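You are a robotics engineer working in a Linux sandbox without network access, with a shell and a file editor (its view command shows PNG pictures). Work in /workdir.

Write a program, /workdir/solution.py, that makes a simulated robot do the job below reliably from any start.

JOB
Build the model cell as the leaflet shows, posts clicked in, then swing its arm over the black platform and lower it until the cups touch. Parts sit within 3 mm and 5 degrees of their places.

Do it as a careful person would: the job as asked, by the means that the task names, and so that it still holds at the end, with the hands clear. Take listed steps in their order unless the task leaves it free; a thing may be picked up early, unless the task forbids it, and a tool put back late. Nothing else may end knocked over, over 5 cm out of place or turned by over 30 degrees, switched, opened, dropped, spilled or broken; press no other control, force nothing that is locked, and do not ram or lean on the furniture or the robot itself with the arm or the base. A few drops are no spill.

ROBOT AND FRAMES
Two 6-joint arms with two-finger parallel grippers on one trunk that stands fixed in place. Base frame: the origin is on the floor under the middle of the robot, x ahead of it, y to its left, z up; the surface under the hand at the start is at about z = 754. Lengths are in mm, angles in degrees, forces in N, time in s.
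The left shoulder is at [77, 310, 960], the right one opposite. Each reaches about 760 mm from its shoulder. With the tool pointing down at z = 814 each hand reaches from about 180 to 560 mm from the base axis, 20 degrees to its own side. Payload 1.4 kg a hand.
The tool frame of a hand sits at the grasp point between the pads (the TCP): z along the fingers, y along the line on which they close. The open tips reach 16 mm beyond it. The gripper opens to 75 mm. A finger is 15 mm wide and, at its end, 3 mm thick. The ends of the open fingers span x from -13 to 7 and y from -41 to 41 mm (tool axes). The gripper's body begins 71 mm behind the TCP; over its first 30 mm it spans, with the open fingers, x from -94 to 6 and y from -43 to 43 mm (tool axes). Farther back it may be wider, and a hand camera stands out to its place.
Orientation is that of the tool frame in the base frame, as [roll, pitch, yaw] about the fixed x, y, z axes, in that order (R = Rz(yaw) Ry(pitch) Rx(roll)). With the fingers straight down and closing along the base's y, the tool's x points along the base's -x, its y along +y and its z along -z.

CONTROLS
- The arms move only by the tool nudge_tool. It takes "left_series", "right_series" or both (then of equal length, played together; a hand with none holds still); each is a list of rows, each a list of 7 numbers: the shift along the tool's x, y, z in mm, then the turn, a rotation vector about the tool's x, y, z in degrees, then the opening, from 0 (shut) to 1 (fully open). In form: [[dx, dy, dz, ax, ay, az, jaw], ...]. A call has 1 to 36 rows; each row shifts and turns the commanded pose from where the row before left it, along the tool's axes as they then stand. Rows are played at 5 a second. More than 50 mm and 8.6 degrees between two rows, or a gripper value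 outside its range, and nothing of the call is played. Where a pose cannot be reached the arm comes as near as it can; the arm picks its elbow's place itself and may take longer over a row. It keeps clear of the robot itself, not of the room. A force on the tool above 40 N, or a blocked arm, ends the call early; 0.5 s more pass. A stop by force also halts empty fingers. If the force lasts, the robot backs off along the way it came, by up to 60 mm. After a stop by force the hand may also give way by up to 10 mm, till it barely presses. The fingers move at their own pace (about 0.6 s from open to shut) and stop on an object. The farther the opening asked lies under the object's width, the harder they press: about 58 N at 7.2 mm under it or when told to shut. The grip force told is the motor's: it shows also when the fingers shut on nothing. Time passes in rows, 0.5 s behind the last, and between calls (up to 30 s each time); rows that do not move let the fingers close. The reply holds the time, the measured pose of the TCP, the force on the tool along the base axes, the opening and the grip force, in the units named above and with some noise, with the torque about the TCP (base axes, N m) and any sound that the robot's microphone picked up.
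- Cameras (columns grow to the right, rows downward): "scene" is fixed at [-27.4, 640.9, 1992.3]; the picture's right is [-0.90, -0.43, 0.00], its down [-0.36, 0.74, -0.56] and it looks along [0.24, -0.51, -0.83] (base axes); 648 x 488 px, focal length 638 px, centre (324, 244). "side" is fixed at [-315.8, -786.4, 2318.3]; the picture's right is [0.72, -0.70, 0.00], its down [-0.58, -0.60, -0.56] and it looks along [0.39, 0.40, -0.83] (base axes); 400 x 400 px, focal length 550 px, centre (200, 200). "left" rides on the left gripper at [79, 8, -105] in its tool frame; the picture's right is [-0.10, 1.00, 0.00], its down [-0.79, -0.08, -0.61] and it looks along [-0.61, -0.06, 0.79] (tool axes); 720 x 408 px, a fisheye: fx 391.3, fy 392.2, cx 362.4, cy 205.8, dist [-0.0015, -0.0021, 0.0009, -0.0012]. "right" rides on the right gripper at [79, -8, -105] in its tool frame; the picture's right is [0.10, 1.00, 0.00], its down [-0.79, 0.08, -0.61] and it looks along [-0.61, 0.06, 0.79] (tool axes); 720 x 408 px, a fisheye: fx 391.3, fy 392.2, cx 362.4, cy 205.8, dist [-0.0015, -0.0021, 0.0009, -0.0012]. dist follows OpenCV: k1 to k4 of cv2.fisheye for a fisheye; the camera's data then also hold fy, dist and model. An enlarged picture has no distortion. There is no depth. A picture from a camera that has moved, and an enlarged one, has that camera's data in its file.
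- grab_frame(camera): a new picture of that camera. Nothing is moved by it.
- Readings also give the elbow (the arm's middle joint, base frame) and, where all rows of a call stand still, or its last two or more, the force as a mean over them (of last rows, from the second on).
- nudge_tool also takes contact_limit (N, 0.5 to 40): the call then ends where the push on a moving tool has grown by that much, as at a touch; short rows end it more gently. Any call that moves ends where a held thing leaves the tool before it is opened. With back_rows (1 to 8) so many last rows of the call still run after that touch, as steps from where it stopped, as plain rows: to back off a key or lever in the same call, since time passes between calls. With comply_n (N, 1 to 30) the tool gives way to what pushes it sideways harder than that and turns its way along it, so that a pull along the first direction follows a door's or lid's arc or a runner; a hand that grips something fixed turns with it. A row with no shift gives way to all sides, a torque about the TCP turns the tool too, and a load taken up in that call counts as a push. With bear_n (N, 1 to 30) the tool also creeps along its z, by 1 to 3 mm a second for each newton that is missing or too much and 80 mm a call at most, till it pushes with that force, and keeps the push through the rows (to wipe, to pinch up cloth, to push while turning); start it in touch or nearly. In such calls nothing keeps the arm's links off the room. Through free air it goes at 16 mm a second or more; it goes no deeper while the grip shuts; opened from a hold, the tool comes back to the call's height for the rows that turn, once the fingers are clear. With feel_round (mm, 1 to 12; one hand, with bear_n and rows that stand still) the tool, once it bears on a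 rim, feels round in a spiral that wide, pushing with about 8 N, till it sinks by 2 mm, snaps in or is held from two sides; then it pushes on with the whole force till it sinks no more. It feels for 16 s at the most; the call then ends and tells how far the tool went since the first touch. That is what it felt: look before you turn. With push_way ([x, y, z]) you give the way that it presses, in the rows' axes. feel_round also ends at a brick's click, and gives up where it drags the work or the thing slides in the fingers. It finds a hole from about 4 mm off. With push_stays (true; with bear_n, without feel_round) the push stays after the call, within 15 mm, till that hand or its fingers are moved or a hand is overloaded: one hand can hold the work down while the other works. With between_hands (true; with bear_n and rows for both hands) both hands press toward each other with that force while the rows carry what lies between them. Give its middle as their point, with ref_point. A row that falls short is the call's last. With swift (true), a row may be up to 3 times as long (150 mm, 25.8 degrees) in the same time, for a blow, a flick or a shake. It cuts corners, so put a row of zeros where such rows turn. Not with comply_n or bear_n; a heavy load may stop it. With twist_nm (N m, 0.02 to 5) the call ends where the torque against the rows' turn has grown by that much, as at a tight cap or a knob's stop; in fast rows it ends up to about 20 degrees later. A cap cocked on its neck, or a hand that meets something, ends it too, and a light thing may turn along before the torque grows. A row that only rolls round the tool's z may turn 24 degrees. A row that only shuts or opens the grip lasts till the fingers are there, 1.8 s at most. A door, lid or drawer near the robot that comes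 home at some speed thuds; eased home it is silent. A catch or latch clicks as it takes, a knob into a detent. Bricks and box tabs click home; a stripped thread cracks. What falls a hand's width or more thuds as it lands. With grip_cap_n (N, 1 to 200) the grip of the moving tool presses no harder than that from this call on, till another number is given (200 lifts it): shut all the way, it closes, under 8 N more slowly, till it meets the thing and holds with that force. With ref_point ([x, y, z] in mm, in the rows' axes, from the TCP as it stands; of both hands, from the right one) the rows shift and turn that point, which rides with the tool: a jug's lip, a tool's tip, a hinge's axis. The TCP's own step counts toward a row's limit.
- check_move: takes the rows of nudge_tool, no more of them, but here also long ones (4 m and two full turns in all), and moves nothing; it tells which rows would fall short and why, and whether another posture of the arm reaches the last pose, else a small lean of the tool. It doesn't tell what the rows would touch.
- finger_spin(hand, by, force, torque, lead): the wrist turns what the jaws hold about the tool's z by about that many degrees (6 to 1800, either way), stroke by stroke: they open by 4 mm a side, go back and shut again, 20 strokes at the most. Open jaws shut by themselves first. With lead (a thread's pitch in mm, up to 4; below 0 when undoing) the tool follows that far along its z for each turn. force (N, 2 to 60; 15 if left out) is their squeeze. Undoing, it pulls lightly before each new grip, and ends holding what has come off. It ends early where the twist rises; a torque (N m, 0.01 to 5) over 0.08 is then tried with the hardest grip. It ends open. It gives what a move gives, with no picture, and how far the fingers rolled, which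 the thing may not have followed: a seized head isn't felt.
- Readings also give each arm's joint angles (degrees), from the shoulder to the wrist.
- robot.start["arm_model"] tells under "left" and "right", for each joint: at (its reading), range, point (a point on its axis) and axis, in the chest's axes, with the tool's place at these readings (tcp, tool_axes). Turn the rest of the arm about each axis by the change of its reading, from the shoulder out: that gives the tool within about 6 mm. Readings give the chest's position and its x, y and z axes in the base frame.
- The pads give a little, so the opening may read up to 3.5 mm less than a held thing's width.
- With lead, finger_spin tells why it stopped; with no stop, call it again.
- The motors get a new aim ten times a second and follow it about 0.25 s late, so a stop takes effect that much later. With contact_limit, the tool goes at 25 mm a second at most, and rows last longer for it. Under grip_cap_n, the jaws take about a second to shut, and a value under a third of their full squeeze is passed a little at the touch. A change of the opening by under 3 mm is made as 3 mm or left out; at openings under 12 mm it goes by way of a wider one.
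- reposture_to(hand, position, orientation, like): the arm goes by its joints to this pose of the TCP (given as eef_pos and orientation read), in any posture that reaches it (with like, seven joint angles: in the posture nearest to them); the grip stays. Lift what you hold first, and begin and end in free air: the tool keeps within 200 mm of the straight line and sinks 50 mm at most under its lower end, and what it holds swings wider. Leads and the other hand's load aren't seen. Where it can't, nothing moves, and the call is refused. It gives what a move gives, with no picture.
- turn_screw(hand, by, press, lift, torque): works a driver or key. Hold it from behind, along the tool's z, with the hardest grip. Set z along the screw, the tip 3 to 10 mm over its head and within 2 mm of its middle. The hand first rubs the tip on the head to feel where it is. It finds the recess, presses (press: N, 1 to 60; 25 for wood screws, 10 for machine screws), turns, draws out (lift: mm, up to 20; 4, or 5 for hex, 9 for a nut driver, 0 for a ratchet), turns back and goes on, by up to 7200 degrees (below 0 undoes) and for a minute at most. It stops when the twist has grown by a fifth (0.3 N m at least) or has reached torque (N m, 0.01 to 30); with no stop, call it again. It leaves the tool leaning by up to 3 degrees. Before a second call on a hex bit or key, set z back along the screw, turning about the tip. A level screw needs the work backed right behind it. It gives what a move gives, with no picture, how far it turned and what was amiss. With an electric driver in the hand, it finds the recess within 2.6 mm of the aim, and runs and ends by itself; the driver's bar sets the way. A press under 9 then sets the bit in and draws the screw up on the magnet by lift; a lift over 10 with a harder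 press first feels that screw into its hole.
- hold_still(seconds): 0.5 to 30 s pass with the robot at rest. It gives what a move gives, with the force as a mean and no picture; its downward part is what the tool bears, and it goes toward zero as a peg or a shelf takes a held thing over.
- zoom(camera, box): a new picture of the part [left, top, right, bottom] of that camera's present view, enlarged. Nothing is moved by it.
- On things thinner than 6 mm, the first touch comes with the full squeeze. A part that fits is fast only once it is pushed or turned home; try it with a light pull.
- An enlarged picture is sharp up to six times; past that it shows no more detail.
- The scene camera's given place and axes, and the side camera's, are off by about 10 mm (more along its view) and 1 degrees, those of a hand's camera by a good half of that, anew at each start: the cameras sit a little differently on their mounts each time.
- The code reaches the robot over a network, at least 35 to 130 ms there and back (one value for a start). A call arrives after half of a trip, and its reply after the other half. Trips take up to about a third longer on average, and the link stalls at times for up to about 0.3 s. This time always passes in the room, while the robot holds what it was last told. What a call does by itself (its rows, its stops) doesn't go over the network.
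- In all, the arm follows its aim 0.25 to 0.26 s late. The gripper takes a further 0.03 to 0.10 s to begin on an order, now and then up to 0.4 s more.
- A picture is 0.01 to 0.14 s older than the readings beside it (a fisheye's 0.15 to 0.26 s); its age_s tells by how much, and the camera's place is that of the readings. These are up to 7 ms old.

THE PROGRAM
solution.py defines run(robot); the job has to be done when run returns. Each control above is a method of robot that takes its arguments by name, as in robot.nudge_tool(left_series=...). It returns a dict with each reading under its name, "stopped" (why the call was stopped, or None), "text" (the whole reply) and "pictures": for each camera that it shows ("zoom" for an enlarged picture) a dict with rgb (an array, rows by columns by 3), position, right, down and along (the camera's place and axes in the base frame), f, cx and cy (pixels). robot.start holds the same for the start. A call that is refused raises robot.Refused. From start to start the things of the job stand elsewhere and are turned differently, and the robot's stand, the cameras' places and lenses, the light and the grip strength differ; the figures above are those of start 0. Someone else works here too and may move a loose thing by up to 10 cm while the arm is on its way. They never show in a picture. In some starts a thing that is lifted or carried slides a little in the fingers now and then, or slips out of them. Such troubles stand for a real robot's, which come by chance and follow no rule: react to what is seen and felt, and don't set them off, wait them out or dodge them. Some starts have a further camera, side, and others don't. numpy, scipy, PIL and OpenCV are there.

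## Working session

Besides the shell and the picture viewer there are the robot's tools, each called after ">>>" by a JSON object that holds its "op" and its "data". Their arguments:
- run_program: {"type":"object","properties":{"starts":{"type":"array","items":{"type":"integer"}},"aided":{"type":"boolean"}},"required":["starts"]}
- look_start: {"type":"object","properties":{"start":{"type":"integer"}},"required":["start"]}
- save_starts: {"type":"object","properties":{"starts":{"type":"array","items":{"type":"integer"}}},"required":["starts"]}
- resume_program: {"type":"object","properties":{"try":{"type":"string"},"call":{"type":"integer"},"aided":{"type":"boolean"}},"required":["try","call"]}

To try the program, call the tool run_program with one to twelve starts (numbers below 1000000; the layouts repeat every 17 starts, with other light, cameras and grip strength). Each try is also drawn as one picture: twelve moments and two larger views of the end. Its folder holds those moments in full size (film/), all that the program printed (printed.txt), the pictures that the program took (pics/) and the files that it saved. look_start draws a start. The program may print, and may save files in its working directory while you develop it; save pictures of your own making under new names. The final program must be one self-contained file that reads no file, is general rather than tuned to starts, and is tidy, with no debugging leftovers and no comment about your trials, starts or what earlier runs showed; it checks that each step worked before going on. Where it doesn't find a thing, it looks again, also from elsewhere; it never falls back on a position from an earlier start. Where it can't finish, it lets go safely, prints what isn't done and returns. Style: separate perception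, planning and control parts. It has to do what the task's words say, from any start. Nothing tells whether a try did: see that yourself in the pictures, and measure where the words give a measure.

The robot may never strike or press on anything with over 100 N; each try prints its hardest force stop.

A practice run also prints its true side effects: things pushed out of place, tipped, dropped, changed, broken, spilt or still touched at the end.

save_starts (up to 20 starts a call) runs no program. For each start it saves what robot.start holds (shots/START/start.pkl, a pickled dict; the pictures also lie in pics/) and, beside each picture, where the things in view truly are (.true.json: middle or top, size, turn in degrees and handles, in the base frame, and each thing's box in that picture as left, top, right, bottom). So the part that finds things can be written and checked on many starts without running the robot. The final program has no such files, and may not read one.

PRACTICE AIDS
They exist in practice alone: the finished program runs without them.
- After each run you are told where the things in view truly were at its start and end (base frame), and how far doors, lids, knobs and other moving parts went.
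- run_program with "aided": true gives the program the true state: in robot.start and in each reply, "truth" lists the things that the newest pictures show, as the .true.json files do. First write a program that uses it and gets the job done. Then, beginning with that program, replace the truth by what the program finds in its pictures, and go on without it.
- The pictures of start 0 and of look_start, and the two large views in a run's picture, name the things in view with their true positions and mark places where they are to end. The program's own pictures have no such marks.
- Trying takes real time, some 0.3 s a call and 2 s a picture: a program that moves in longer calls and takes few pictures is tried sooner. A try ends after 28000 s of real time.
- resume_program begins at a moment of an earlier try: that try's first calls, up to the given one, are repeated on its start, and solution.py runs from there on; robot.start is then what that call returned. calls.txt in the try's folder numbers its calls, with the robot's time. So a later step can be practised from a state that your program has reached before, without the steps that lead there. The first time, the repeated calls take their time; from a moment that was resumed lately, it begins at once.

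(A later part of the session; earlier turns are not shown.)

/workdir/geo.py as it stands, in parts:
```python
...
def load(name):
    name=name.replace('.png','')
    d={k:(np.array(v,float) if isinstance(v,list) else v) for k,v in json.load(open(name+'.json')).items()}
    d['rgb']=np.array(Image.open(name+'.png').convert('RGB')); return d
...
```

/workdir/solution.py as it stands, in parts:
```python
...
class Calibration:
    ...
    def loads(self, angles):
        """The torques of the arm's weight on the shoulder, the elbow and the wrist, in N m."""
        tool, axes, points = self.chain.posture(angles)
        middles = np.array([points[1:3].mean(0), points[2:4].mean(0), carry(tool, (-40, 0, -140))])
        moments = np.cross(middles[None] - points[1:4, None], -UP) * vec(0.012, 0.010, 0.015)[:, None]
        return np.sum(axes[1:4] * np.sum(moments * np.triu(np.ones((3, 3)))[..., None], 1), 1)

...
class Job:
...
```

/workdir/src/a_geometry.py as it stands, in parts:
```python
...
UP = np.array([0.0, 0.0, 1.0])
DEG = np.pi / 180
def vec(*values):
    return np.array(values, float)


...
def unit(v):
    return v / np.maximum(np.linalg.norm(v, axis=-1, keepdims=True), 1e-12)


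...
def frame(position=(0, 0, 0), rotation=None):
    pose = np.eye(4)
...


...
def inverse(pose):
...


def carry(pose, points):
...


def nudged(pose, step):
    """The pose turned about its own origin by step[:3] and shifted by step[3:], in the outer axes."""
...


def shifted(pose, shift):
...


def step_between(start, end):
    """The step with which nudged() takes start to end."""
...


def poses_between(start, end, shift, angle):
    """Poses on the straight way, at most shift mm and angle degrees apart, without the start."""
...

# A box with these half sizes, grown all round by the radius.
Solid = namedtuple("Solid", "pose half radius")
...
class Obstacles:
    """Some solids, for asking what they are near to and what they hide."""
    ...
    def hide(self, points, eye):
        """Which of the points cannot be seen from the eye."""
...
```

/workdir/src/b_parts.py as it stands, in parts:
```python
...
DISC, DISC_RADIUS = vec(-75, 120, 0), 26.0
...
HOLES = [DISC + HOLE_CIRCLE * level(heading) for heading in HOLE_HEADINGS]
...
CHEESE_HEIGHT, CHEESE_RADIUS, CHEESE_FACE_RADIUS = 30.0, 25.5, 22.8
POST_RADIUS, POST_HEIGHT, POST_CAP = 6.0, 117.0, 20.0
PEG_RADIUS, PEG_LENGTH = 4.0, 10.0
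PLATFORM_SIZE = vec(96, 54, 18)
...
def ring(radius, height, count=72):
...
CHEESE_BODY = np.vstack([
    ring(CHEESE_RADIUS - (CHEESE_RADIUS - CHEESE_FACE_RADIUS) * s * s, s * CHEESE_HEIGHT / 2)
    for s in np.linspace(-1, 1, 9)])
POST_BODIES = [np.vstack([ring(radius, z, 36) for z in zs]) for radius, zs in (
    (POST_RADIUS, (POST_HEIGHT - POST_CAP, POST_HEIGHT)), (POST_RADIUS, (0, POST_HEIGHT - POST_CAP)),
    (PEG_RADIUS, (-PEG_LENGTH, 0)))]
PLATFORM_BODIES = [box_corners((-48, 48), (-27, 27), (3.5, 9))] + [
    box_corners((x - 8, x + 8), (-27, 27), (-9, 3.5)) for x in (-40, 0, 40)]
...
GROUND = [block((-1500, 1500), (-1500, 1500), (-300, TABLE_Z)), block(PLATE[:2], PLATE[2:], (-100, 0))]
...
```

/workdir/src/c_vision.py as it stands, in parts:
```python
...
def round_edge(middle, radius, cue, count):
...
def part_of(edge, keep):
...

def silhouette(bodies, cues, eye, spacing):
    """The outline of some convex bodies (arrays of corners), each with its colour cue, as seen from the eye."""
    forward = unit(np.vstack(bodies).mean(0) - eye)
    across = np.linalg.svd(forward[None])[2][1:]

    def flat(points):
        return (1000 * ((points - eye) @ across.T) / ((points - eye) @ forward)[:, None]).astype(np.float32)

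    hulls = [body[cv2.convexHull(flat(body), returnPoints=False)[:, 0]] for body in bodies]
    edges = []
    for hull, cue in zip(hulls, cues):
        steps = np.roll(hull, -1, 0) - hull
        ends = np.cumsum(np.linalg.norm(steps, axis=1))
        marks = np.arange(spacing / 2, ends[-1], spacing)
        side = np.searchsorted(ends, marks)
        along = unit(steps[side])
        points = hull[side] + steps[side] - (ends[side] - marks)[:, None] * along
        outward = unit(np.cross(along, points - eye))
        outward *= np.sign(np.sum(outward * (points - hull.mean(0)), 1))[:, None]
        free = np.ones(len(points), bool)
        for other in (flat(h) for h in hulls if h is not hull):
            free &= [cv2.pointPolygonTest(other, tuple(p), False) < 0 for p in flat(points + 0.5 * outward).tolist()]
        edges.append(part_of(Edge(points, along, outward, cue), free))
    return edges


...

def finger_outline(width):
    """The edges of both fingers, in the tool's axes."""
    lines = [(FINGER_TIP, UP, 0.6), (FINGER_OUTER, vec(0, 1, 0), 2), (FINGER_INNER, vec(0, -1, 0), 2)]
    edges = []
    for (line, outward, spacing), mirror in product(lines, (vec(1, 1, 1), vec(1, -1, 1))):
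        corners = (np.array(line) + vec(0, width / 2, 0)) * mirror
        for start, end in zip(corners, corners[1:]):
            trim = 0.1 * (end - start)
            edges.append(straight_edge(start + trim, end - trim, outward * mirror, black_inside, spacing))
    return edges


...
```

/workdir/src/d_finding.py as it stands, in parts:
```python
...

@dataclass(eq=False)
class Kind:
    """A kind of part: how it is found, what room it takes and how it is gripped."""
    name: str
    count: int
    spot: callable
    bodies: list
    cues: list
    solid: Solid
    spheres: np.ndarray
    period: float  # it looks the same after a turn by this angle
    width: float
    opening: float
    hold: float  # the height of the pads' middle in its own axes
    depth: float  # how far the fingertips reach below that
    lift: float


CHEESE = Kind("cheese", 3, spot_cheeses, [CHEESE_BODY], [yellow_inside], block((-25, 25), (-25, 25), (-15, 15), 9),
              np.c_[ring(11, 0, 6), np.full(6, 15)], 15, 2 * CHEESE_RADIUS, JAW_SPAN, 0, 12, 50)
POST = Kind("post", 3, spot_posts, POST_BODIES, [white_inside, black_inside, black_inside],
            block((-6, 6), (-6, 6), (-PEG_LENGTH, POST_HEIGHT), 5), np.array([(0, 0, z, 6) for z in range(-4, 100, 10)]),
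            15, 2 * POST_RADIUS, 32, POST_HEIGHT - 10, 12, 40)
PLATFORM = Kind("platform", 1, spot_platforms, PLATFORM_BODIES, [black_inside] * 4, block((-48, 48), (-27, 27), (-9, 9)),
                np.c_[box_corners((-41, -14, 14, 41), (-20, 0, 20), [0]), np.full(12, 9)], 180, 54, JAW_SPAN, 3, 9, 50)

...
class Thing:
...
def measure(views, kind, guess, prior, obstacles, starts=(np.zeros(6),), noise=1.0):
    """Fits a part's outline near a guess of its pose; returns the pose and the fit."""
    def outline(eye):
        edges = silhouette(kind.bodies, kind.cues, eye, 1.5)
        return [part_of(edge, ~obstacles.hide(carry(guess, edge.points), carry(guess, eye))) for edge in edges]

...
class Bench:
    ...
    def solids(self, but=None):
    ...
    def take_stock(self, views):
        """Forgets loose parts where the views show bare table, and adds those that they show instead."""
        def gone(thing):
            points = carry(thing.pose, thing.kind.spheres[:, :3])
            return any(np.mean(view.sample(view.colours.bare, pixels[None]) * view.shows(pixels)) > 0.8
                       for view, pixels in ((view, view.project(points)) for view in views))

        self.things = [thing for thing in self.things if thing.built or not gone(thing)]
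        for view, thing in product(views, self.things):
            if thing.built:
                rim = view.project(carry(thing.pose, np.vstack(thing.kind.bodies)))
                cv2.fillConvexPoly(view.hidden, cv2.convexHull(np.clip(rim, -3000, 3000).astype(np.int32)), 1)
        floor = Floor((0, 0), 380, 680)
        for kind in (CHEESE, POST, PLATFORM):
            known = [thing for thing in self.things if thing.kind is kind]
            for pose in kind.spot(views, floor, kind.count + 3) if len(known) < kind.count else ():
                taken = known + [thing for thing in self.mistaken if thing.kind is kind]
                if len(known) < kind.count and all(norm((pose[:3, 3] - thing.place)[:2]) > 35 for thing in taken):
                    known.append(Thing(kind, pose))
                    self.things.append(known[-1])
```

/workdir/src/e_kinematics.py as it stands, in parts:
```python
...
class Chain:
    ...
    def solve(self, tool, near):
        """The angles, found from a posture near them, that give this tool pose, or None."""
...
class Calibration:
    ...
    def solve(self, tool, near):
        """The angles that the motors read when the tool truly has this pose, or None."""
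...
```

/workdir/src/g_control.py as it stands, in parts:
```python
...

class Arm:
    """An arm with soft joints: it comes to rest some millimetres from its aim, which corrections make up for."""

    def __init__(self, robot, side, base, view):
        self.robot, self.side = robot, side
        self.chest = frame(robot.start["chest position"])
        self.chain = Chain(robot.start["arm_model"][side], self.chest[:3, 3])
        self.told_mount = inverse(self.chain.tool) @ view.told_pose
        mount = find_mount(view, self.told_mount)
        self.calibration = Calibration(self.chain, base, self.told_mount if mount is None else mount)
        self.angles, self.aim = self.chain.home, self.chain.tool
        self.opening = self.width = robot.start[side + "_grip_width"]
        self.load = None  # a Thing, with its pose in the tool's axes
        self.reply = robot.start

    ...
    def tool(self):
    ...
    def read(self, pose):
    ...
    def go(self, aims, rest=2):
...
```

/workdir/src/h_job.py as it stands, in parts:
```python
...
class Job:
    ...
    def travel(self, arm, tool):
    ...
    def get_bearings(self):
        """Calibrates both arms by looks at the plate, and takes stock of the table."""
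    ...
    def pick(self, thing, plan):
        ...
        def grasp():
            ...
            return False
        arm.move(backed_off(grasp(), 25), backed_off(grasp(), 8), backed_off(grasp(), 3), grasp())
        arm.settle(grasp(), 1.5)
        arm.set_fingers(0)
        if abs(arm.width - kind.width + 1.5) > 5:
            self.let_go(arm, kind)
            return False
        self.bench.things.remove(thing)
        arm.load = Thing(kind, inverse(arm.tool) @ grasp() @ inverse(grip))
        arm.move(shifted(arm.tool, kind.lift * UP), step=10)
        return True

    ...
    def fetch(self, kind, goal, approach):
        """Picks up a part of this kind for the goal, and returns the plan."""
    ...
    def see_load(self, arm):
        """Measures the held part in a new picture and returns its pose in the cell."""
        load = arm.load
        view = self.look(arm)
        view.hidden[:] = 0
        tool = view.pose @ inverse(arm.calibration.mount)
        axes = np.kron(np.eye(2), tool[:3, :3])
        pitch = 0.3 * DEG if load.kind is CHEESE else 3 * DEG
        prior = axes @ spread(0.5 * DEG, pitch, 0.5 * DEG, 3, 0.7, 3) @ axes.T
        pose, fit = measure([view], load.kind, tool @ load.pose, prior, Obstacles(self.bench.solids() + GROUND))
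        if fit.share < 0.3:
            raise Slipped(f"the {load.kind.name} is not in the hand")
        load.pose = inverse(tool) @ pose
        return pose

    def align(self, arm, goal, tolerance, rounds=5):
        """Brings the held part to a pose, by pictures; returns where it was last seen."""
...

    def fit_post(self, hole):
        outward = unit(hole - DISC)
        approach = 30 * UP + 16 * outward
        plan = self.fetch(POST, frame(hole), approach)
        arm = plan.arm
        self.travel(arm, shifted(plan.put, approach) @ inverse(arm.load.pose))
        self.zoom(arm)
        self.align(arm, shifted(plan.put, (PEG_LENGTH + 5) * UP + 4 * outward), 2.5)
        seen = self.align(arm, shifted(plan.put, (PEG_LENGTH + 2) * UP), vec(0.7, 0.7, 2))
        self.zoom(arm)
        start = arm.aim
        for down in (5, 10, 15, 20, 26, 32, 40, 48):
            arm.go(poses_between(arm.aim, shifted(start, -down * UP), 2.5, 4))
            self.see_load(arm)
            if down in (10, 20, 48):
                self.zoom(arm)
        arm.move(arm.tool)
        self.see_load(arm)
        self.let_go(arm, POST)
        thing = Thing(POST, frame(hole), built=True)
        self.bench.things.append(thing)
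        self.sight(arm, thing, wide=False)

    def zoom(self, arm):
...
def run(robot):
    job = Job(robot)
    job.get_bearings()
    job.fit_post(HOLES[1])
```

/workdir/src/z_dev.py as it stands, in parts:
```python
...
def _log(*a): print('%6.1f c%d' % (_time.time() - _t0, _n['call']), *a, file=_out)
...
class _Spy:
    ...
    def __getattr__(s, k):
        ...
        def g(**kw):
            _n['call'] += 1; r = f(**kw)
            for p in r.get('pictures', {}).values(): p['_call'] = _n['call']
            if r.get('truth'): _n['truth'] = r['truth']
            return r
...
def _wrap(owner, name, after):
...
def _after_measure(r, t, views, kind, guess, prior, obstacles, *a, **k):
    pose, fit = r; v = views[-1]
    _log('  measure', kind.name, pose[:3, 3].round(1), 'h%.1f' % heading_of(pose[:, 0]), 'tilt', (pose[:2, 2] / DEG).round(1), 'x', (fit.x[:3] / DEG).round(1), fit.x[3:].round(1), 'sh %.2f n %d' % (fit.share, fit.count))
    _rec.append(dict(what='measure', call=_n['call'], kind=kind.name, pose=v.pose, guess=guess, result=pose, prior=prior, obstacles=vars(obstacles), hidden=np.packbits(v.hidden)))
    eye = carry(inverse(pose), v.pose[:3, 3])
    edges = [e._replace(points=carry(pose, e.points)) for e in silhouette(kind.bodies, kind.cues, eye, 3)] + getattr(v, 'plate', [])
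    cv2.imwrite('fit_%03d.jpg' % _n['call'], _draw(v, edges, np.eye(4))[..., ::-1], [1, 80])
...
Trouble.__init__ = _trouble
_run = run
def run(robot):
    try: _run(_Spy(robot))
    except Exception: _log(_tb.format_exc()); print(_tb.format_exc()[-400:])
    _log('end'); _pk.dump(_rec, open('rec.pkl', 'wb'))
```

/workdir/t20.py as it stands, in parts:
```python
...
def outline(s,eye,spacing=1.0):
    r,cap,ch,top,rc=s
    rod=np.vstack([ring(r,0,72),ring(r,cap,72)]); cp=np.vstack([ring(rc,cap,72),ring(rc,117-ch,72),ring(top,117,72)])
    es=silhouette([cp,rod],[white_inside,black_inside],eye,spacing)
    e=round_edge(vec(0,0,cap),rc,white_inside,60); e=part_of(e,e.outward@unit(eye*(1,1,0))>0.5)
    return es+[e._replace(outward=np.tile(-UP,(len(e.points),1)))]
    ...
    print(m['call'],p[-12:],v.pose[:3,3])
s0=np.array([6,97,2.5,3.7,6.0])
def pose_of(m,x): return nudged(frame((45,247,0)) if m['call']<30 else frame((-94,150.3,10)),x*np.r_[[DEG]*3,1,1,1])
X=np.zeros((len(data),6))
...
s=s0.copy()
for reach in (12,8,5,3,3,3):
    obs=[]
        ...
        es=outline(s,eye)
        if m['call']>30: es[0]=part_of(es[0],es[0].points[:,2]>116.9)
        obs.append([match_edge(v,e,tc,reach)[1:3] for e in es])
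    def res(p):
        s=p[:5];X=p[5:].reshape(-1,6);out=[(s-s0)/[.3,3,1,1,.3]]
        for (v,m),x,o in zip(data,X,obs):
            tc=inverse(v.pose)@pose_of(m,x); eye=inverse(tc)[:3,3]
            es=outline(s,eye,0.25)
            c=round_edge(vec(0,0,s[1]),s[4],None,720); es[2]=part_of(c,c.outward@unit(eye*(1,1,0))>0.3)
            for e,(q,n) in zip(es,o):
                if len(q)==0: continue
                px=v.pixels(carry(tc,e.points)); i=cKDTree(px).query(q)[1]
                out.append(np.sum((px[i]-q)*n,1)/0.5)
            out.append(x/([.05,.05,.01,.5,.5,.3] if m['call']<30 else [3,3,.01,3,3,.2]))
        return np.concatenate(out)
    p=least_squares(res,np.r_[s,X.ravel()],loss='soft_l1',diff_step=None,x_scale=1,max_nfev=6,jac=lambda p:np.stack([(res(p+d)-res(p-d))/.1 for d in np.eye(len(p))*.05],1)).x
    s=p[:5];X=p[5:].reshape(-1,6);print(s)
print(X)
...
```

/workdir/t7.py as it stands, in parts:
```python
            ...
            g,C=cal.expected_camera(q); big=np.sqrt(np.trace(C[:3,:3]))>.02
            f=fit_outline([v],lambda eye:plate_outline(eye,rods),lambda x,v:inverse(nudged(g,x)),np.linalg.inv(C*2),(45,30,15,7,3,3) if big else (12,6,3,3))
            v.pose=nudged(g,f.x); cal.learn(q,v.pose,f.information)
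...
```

View /workdir/v/a.png

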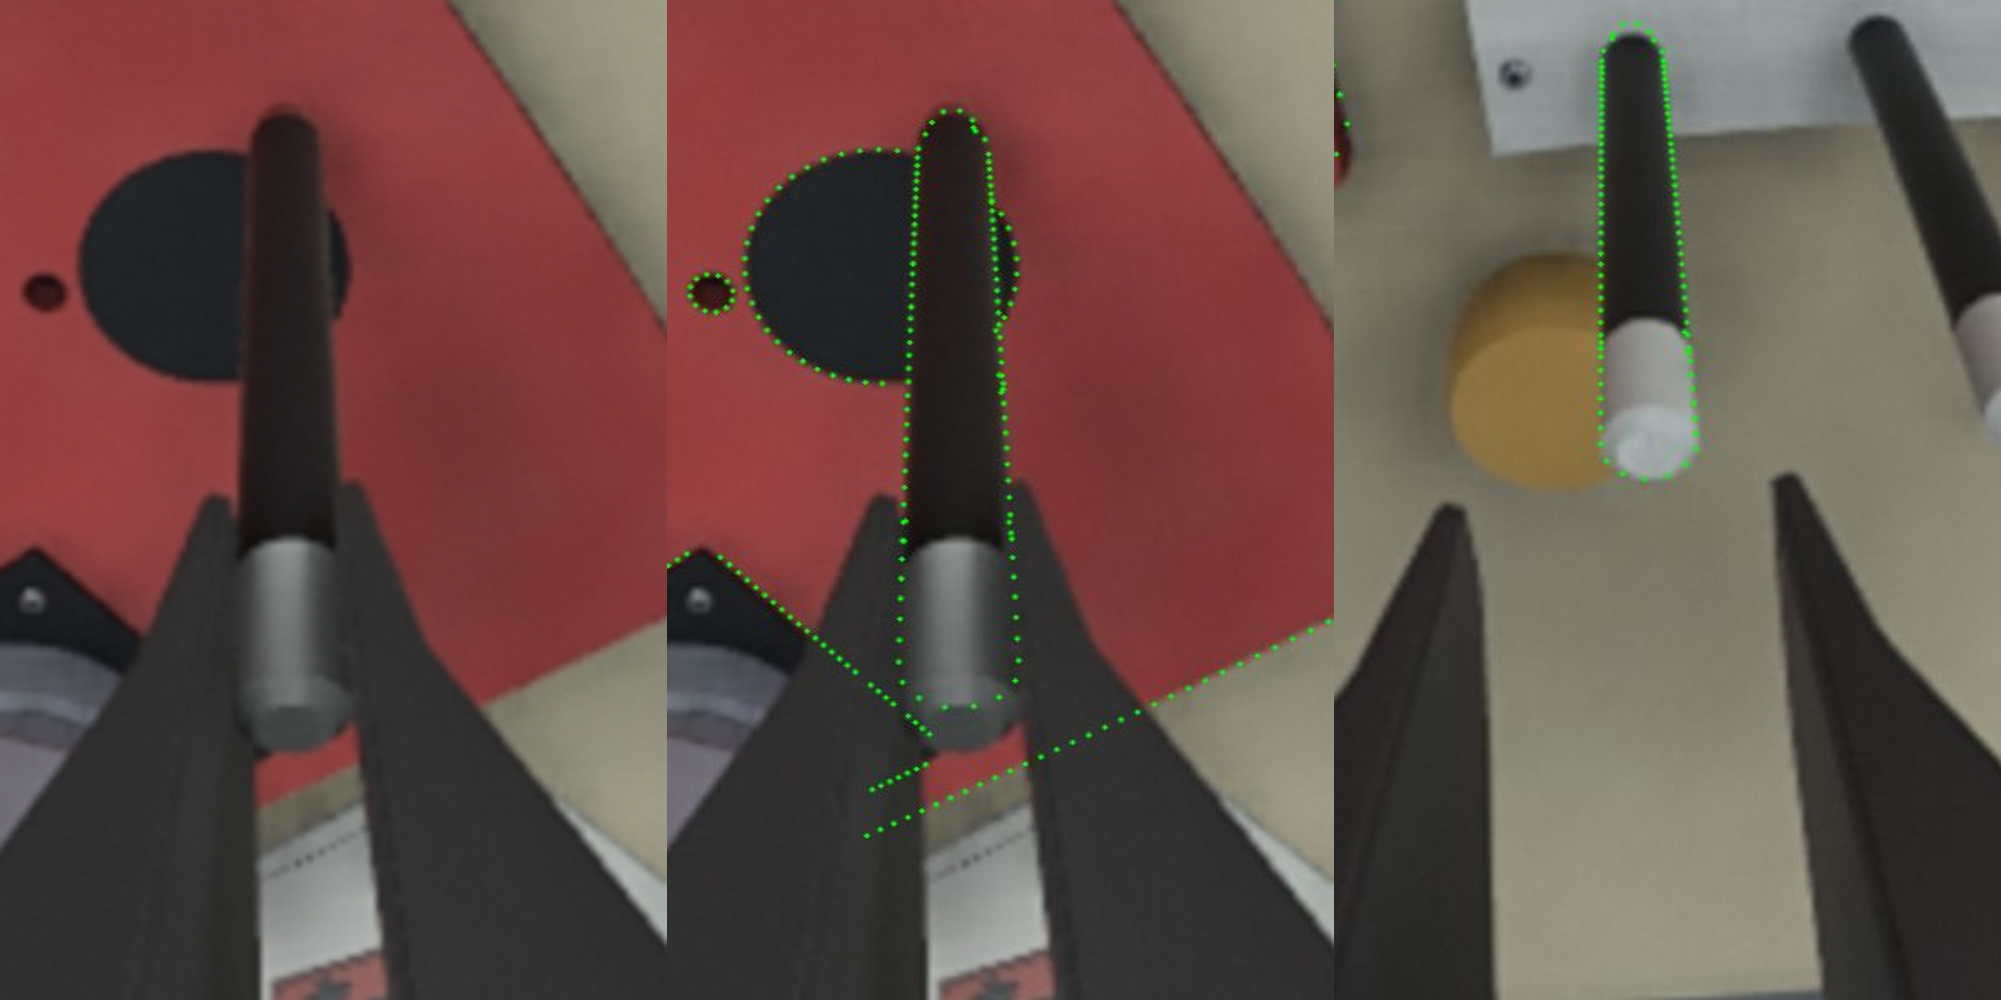

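```bash
cd /workdir && python3 - <<'E'
s=open('t20.py').read()
a=s.index("    rod=np.vstack"); b=s.index("    e=round_edge")
s=s[:a]+"""    rc=r; body=np.vstack([ring(r,0,72),ring(r,117-ch,72),ring(top,117,72)])
    w=silhouette([body],[white_inside],eye,spacing)[0]
    es=[part_of(w,w.points[:,2]>cap+1),part_of(w,w.points[:,2]<cap-1)._replace(cue=black_inside)]
"""+s[b:]
s=s.replace("round_edge(vec(0,0,s[1]),s[4]","round_edge(vec(0,0,s[1]),s[0]").replace("es[0].points[:,2]>116.9","es[0].points[:,2]>116.5").replace("(12,8,5,3,3,3)","(12,6,3,3)").replace("[6,97,2.5,3.7,6.0]","[6,99,2.5,3.5,6.0]")
open('t20.py','w').write(s)
E
time python3 t20.py | tail -14
```

```text
16 16
22 028_left.png [-66.41 251.89 277.02]
24 030_left.png [-59.8  253.61 238.09]
42 051_left.png [-168.07  203.74  207.64]
45 054_left.png [-168.27  203.76  206.82]
47 057_left.png [-168.71  204.04  206.5 ]
50 060_left.png [-168.73  204.02  206.5 ]
52 062_left.png [-167.95  203.69  204.48]
54 065_left.png [-166.01  202.54  202.13]
56 067_left.png [-165.19  202.29  200.12]
59 070_left.png [-165.98  202.76  199.6 ]Traceback (most recent call last):
  File "/workdir/t20.py", line 47, in <module>
    p=least_squares(res,np.r_[s,X.ravel()],loss='soft_l1',diff_step=None,x_scale=1,max_nfev=6,jac=lambda p:np.stack([(res(p+d)-res(p-d))/.1 for d in np.eye(len(p))*.05],1)).x
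      ~~~~~~~~~~~~~^^^^^^^^^^^^^^^^^^^^^^^^^^^^^^^^^^^^^^^^^^^^^^^^^^^^^^^^^^^^^^^^^^^^^^^^^^^^^^^^^^^^^^^^^^^^^^^^^^^^^^^^^^^^^^^^^^^^^^^^^^^^^^^^^^^^^^^^^^^^^^^^^^^^^^^^^
    return func(*args, **kwargs)
    result = trf(vector_fun.fun, vector_fun.jac, x0, f0, J0, lb, ub, ftol, xtol,
                 gtol, max_nfev, x_scale, loss_function, tr_solver,
                 tr_options.copy(), verbose, callback=callback_wrapped)
    return trf_no_bounds(
        fun, jac, x0, f0, J0, ftol, xtol, gtol, max_nfev, x_scale,
        loss_function, tr_solver, tr_options, verbose, callback=callback)
    f_new = fun(x_new)
    self._update_fun()
    ~~~~~~~~~~~~~~~~^^
    self.f = self.fun_wrapped(xp_copy(self.x))
             ~~~~~~~~~~~~~~~~^^^^^^^^^^^^^^^^^
    return np.atleast_1d(self.fun(x))
                         ~~~~~~~~^^^
    return self.f(x, *self.args, **self.kwargs)
           ~~~~~~^^^^^^^^^^^^^^^^^^^^^^^^^^^^^^
  File "/workdir/t20.py", line 44, in res
    out.append(np.sum((px[i]-q)*n,1)/0.5)
                       ~~^^^
IndexError: index 0 is out of bounds for axis 0 with size 0

real	0m3.602s
user	0m3.508s
sys	0m0.171s
```

View /workdir/v/a.png

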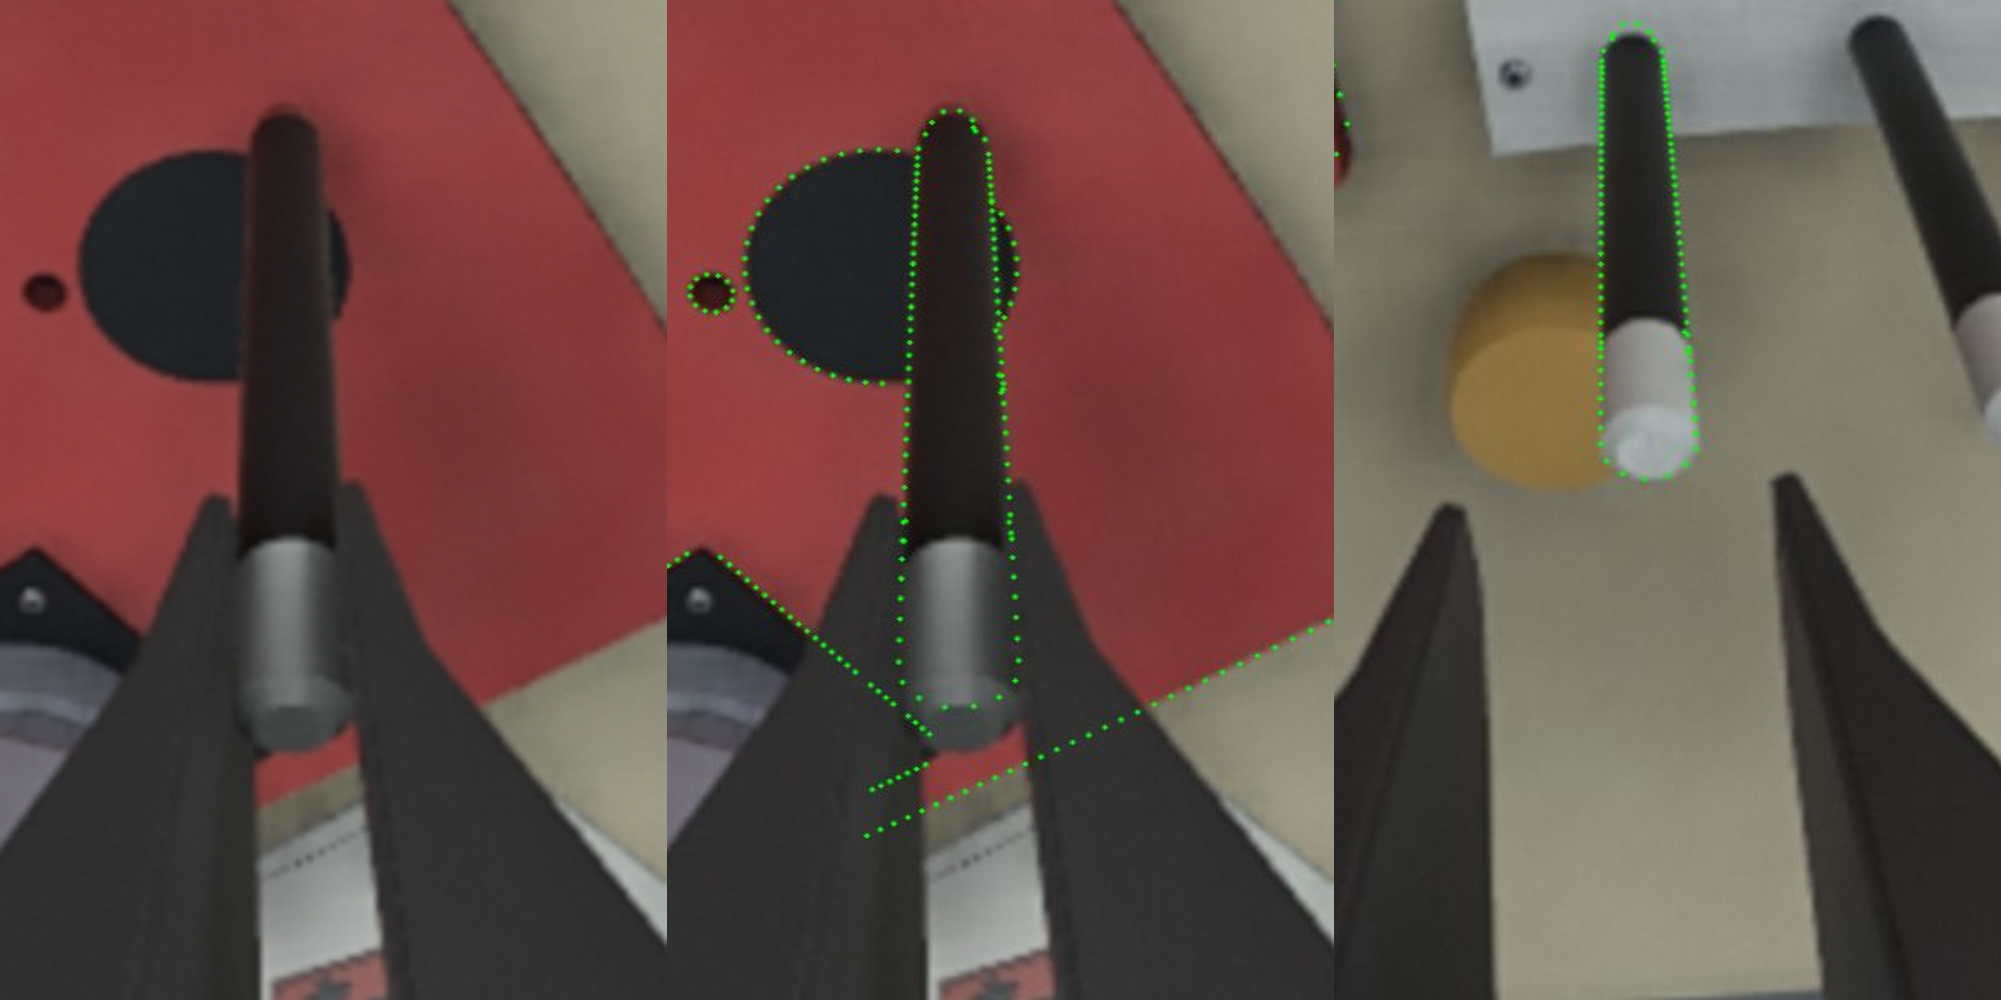

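```bash
cd /workdir && python3 - <<'E'
s=open('t20.py').read()
a=s.index("    p=least_squares"); b=s.index("    s=p[:5];X=p[5:].reshape(-1,6);print(s)")
s=s[:a]+"""    p=np.r_[s,X.ravel()]
    for it in range(3):
        r=res(p);J=np.stack([(res(p+d)-res(p-d))/.2 for d in np.eye(len(p))*.1],1); w=1/(1+(r/reach)**2); w[np.count_nonzero(J,axis=1)==1]=1
        p=p-np.linalg.solve(J.T@(J*w[:,None])+0.5*np.eye(len(p)),J.T@(w*r))
"""+s[b:]
s=s.replace("if len(q)==0: continue","if len(q)==0: continue\n                if len(e.points)==0: out.append(np.zeros(len(q))); continue")
open('t20.py','w').write(s)
E
time python3 t20.py | tail -14
```

```text
[  6.14 101.64   2.92   2.24   6.  ]
[ 5.93 98.25  1.85 -1.49  6.  ]
[ 5.82 97.68  1.73  3.37  6.  ]
[ 5.82 97.67  1.72  3.54  6.  ]
[[-0.13 -0.02 -0.   -0.07 -0.24 -0.14]
 [-0.03  0.   -0.   -0.11 -0.19  0.35]
 [ 1.82  2.13  0.    0.59  0.22  0.09]
 [ 1.69  2.02  0.    0.17  0.36  0.02]
 [ 1.57  1.87  0.    0.13  0.35  0.06]
 [ 1.64  1.83 -0.    0.29  0.37 -0.02]
 [ 2.21  2.96  0.    0.5   0.16 -0.  ]
 [ 3.23  4.72 -0.    0.81  0.01 -0.07]
 [ 3.82  5.82  0.    1.03 -0.   -0.11]
 [ 3.63  5.61 -0.    0.92 -0.07 -0.06]]
real	0m32.229s
user	0m32.262s
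sys	0m0.260s
```

View /workdir/v/a.png

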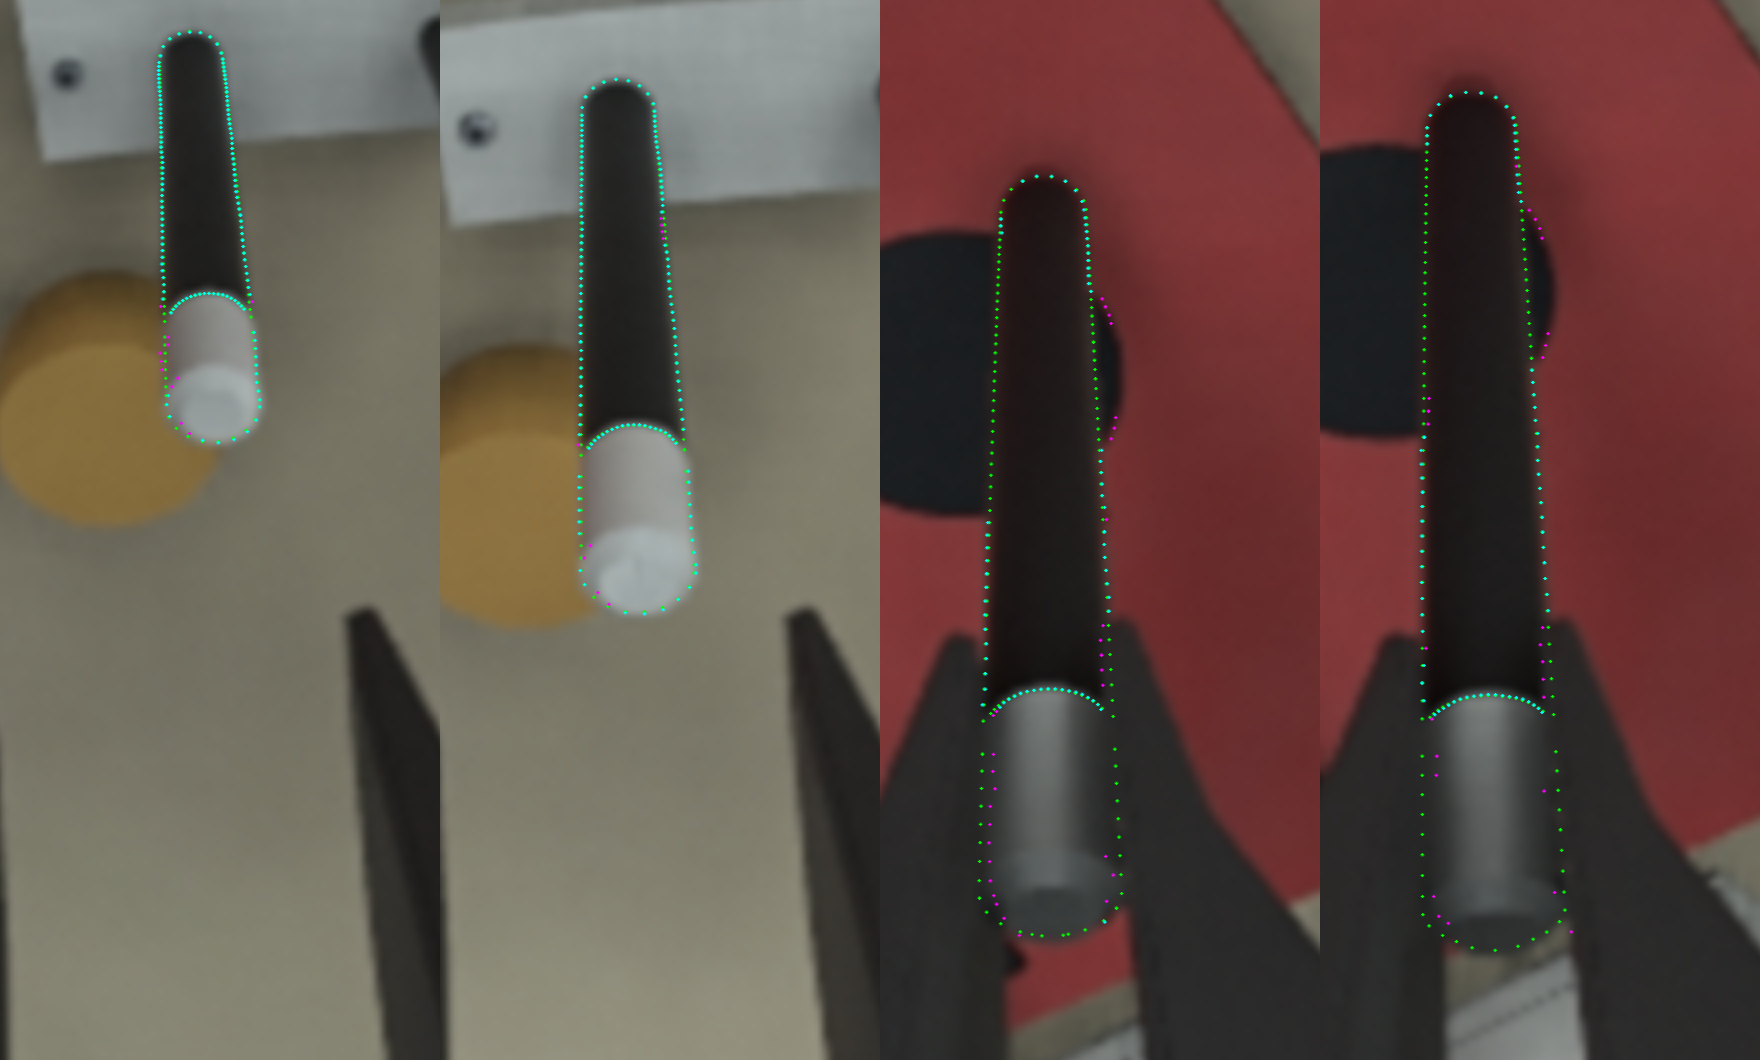

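```bash
cd /workdir && python3 - <<'E'
import re
def sub(f,a,b,n=1):
    s=open(f).read(); assert a in s,(f,a); open(f,'w').write(s.replace(a,b) if n==0 else s.replace(a,b,n))
sub('src/b_parts.py','''POST_RADIUS, POST_HEIGHT, POST_CAP = 6.0, 117.0, 20.0
PEG_RADIUS, PEG_LENGTH = 4.0, 10.0''','''POST_RADIUS, POST_HEIGHT, POST_CAP, PEG_LENGTH = 5.85, 117.0, 19.4, 10.0''')
s=open('src/b_parts.py').read(); a=s.index('POST_BODIES ='); b=s.index('PLATFORM_BODIES')
open('src/b_parts.py','w').write(s[:a]+'POST_BODY = np.vstack([ring(POST_RADIUS, 0), ring(POST_RADIUS, POST_HEIGHT)])\n'+s[b:])
sub('src/c_vision.py','def silhouette(bodies, cues, eye, spacing):\n    """The outline of some convex bodies (arrays of corners), each with its colour cue, as seen from the eye."""','def silhouette(bodies, cue, eye, spacing=1.5):\n    """The outline of some convex bodies (arrays of corners) as seen from the eye."""')
sub('src/c_vision.py','for hull, cue in zip(hulls, cues):','for hull in hulls:')
sub('src/c_vision.py','def finger_outline(width):','''def cheese_outline(eye):
    return silhouette([CHEESE_BODY], yellow_inside, eye)


def post_outline(eye):
    """The black rod's sides and foot, and its border with the white cap."""
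    sides, = silhouette([POST_BODY], black_inside, eye)
    cap = round_edge((POST_HEIGHT - POST_CAP) * UP, POST_RADIUS, white_inside, 48)
    cap = part_of(cap, cap.outward @ unit(eye * (1, 1, 0)) > 0.6)
    return [part_of(sides, sides.points[:, 2] < POST_HEIGHT - POST_CAP - 8), cap._replace(outward=0 * cap.outward - UP)]


def platform_outline(eye):
    return silhouette(PLATFORM_BODIES, black_inside, eye)


def finger_outline(width):''')
sub('src/d_finding.py','''    bodies: list
    cues: list
''','''    outline: callable
    corners: np.ndarray
''')
sub('src/d_finding.py','spot_cheeses, [CHEESE_BODY], [yellow_inside],','spot_cheeses, cheese_outline, CHEESE_BODY,')
sub('src/d_finding.py','spot_posts, POST_BODIES, [white_inside, black_inside, black_inside],','spot_posts, post_outline, POST_BODY,')
sub('src/d_finding.py','spot_platforms, PLATFORM_BODIES, [black_inside] * 4, block','spot_platforms, platform_outline, np.vstack(PLATFORM_BODIES),\n                block')
sub('src/d_finding.py','''        edges = silhouette(kind.bodies, kind.cues, eye, 1.5)
        return [part_of(edge, ~obstacles.hide(carry(guess, edge.points), carry(guess, eye))) for edge in edges]''','''        return [part_of(edge, ~obstacles.hide(carry(guess, edge.points), carry(guess, eye))) for edge in kind.outline(eye)]''')
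sub('src/d_finding.py','np.vstack(thing.kind.bodies)','thing.kind.corners')
sub('src/z_dev.py','silhouette(kind.bodies, kind.cues, eye, 3)','kind.outline(eye)')
sub('src/a_geometry.py','# A box with these half sizes','''def spread_about(point, axes, turns, shifts):
    """The information on a step of nudged() for a body that turns about a point (from its origin) and shifts along axes."""
    slopes = np.kron(np.eye(2), axes)
    slopes[3:, :3] = np.cross(axes.T, -point).T
    return np.linalg.inv(slopes @ np.diag(np.r_[np.multiply(turns, DEG), shifts] ** 2) @ slopes.T)


# A box with these half sizes''')
s=open('src/z_dev.py').read()
a=s.index('_run = run')
s=s[:a]+'''_states = {}
def _plain(o):
    if isinstance(o, _Spy): return ('robot',)
    if isinstance(o, Kind): return ('kind', o.name)
    if isinstance(o, tuple) and hasattr(o, '_fields'): return ('nt', type(o).__name__, [_plain(x) for x in o])
    if isinstance(o, Arm) and _n.get('in_arms'): return ('arm', o.side)
    if type(o).__name__ in ('Job', 'Arm', 'Chain', 'Calibration', 'Bench', 'Thing', 'Load'):
        return ('obj', type(o).__name__, {k: _plain({a: b for a, b in v.items() if a != 'pictures'} if k == 'reply' else v) for k, v in vars(o).items()})
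    if isinstance(o, (list, tuple)): return (type(o).__name__, [_plain(x) for x in o])
    if isinstance(o, dict): return ('dict', {k: _plain(v) for k, v in o.items()})
    return ('raw', o.copy() if isinstance(o, np.ndarray) else o)
def _alive(p, robot):
    t = p[0]
    if t == 'robot': return robot
    if t == 'kind': return globals()[p[1].upper()]
    if t == 'nt': return globals()[p[1]](*[_alive(x, robot) for x in p[2]])
    if t == 'obj':
        o = object.__new__(globals()[p[1]]); vars(o).update({k: _alive(v, robot) for k, v in p[2].items()}); return o
    if t in ('list', 'tuple'): return {'list': list, 'tuple': tuple}[t](_alive(x, robot) for x in p[1])
    if t == 'dict': return {k: _alive(v, robot) for k, v in p[1].items()}
    return p[1]
_wrap(Job, '__init__', lambda r, t, s, robot: _n.__setitem__('job', s))
def _snap(*a, **k): _states[_n['call']] = _pk.dumps(_plain(_n['job']))
_wrap(Arm, 'play', _snap); _wrap(Job, 'see_load', _snap); _wrap(Job, 'sight', _snap); _wrap(Job, 'get_bearings', _snap)
_run = run
def run(robot):
    robot = _Spy(robot)
    try:
        if '_STATE' in globals():
            _n['call'] = _CALL; _n['job'] = _alive(_pk.loads(_STATE), robot); experiment(_n['job'])
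        elif 'experiment' in globals(): experiment(Job(robot))
        else: _run(robot)
    except Exception: _log(_tb.format_exc()); print(_tb.format_exc()[-400:])
    _log('end'); _pk.dump(_rec, open('rec.pkl', 'wb')); _pk.dump(_states, open('states.pkl', 'wb'))
'''
# snapshot the state just before the next robot call instead (most up to date)
s=s.replace("_n['call'] += 1; r = f(**kw)","_snap(); _n['call'] += 1; r = f(**kw)")
s=s.replace("_wrap(Arm, 'play', _snap); _wrap(Job, 'see_load', _snap); _wrap(Job, 'sight', _snap); _wrap(Job, 'get_bearings', _snap)\n","")
s=s.replace("    _log('end'); _pk.dump(_rec","    _snap(); _log('end'); _pk.dump(_rec")
open('src/z_dev.py','w').write(s)
E
cat build.sh; cat > exp.sh <<'E'
#!/bin/bash
# usage: exp.sh experiment_file [try_dir call]
cd /workdir; ./build.sh >/dev/null; cat $1 >> solution.py
if [ -n "$2" ]; then python3 - "$2" "$3" >> solution.py <<'P'
import sys,pickle,zlib,base64
s=pickle.load(open('runs/'+sys.argv[1]+'/states.pkl','rb'))[int(sys.argv[2])]
print("\nimport zlib as _z, base64 as _b\n_CALL=%s\n_STATE=_z.decompress(_b.b64decode(%r))"%(sys.argv[2],base64.b64encode(zlib.compress(s))))
P
fi; python3 -c "exec(compile(open('solution.py').read().replace(\"open('out.txt'\",\"open('/tmp/out.txt'\"),'s','exec'))"; wc solution.py
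E
chmod +x exp.sh
```

```text
#!/bin/bash
# build.sh [final]
cd /workdir
if [ "$1" = final ]; then cat src/[a-y]_*.py > solution.py; else cat src/[a-z]_*.py > solution.py; fi
python3 -m py_compile solution.py && wc -l solution.py
```

```bash
cd /workdir && python3 - <<'E'
def sub(f,a,b,n=1):
    s=open(f).read(); assert a in s,(f,a); open(f,'w').write(s.replace(a,b) if n==0 else s.replace(a,b,n))
s=open('src/h_job.py').read()
a=s.index("        axes = np.kron(np.eye(2), tool[:3, :3])"); b=s.index("        if fit.share < 0.3:")
s=s[:a]+'''        gripped = tool @ load.gripped
        prior = spread_about(load.kind.hold * gripped[:3, 2], gripped[:3, :3], *load.kind.play)
        pose, fit = measure([view], load.kind, gripped, prior, Obstacles(self.bench.solids() + GROUND),
                            [step_between(gripped, tool @ load.pose)])
'''+s[b:]
s=s.replace("arm.load = Thing(kind, inverse(arm.tool) @ grasp() @ inverse(grip))","gripped = inverse(arm.tool) @ grasp() @ inverse(grip)\n        arm.load = Load(kind, gripped, gripped)")
a=s.index("    def fit_post"); b=s.index("def run(")
s=s[:a].rstrip()+"\n\n\n"+s[b:].replace("    job.fit_post(HOLES[1])\n","")
open('src/h_job.py','w').write(s)
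sub('src/g_control.py','class Arm:','''@dataclass
class Load:
    """A held part, with its pose in the tool's axes as it was gripped and as it was last seen."""
    kind: Kind
    gripped: np.ndarray
    pose: np.ndarray


class Arm:''')
sub('src/g_control.py',"self.load = None  # a Thing, with its pose in the tool's axes","self.load = None")
sub('src/d_finding.py',"    lift: float\n","    lift: float\n    play: tuple  # how far it may turn and shift between the pads, in its own axes\n")
sub('src/d_finding.py',"JAW_SPAN, 0, 12, 50)","JAW_SPAN, 0, 12, 50,\n              ((0.5, 0.3, 0.1), (3, 0.7, 3)))")
sub('src/d_finding.py',"POST_HEIGHT - 10, 12, 40)","POST_HEIGHT - 10, 12, 40, ((0.7, 3, 0.1), (1.2, 0.7, 1.2)))")
sub('src/d_finding.py',"JAW_SPAN, 3, 9, 50)","JAW_SPAN, 3, 9, 50,\n                ((0.5, 3, 0.5), (3, 0.7, 3)))")
E
cat > e1.py <<'E'

def experiment(job):
    job.get_bearings()
    hole = HOLES[1]; outward = unit(hole - DISC); approach = 30 * UP + 16 * outward
    plan = job.fetch(POST, frame(hole), approach); arm = plan.arm
    job.travel(arm, shifted(plan.put, approach) @ inverse(arm.load.pose))
    job.align(arm, shifted(plan.put, (PEG_LENGTH + 5) * UP + 4 * outward), 2.5)
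    ax = plan.put[:3, :3]
    for off in ((0,0),(0.8,0),(-0.8,0),(0,0.8),(0,-0.8),(1.6,0),(0,1.6)):
        _log('OFFSET', off)
        goal = shifted(plan.put, (PEG_LENGTH + 2.5) * UP + ax @ (*off, 0))
        seen = job.align(arm, goal, vec(0.6, 0.6, 1.5), 3)
        start = arm.aim
        arm.go(poses_between(arm.aim, shifted(start, -9 * UP), 1.5, 4))
        low = job.see_load(arm)
        _log('RESULT before', (ax.T @ (seen[:3, 3] - hole)).round(2), 'after', (ax.T @ (low[:3, 3] - hole)).round(2))
        job.robot.zoom(camera=arm.side, box=[310, 10, 430, 130])
        arm.go(poses_between(arm.aim, shifted(start, 3 * UP), 3, 4))
E
./exp.sh e1.py
```

```text
 1568  8889 74476 solution.py
```

>>> {"op": "run_program", "data": {"starts": [1], "aided": true}}

```text
start 1: the program ran to its end; ended at 173 s after 124 calls; force stops 0; side effects: cell post is still touched; picture: runs/012_start1/film.png
truly, at the start (base frame, mm): model platform middle [378.0, -370.0, 749.0], turned -37.0 degrees; model cheese middle [349.0, 251.0, 755.0], turned -124.0 degrees; model cheese middle [564.0, 147.0, 755.0], turned 50.0 degrees; model cheese middle [575.0, 295.0, 755.0], turned -65.0 degrees; magazine post middle [490.0, 268.0, 808.0], turned -90.0 degrees; magazine post middle [490.0, 220.0, 808.0], turned -90.0 degrees; magazine post middle [490.0, 172.0, 808.0], turned -90.0 degrees; model arm middle [458.0, -96.0, 907.0], turned to 35.0 degrees (shut -6.0, open 40.0); model arm turret middle [446.0, -65.0, 803.0], turned to 70.0 degrees (shut -25.0, open 85.0); model cell leaflet middle [649.0, -191.0, 873.0], turned -84.0 degrees
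truly, at the end (base frame, mm): model platform middle [378.0, -370.0, 749.0], turned -37.0 degrees; model cheese middle [349.0, 251.0, 755.0], turned -124.0 degrees; model cheese middle [564.0, 147.0, 755.0], turned 50.0 degrees; model cheese middle [575.0, 295.0, 755.0], turned -65.0 degrees; magazine post middle [490.0, 268.0, 808.0], turned -90.0 degrees; magazine post middle [490.0, 220.0, 808.0], turned -90.0 degrees; magazine post middle [354.0, 76.0, 821.0], turned -120.0 degrees; model arm turret middle [446.0, -65.0, 803.0], turned to 70.0 degrees (shut -25.0, open 85.0); model arm middle [458.0, -96.0, 907.0], turned to 35.0 degrees (shut -6.0, open 40.0); model cell leaflet middle [649.0, -191.0, 873.0], turned -84.0 degrees
truly, parts that move: model arm turns from -6 (shut) to 40 (open) degrees: 35 at the start, 35 to 35 on the way, 35 at the end; model arm turret turns from -25 (shut) to 85 (open) degrees: 70 at the start, 70 to 70 on the way, 70 at the end
```

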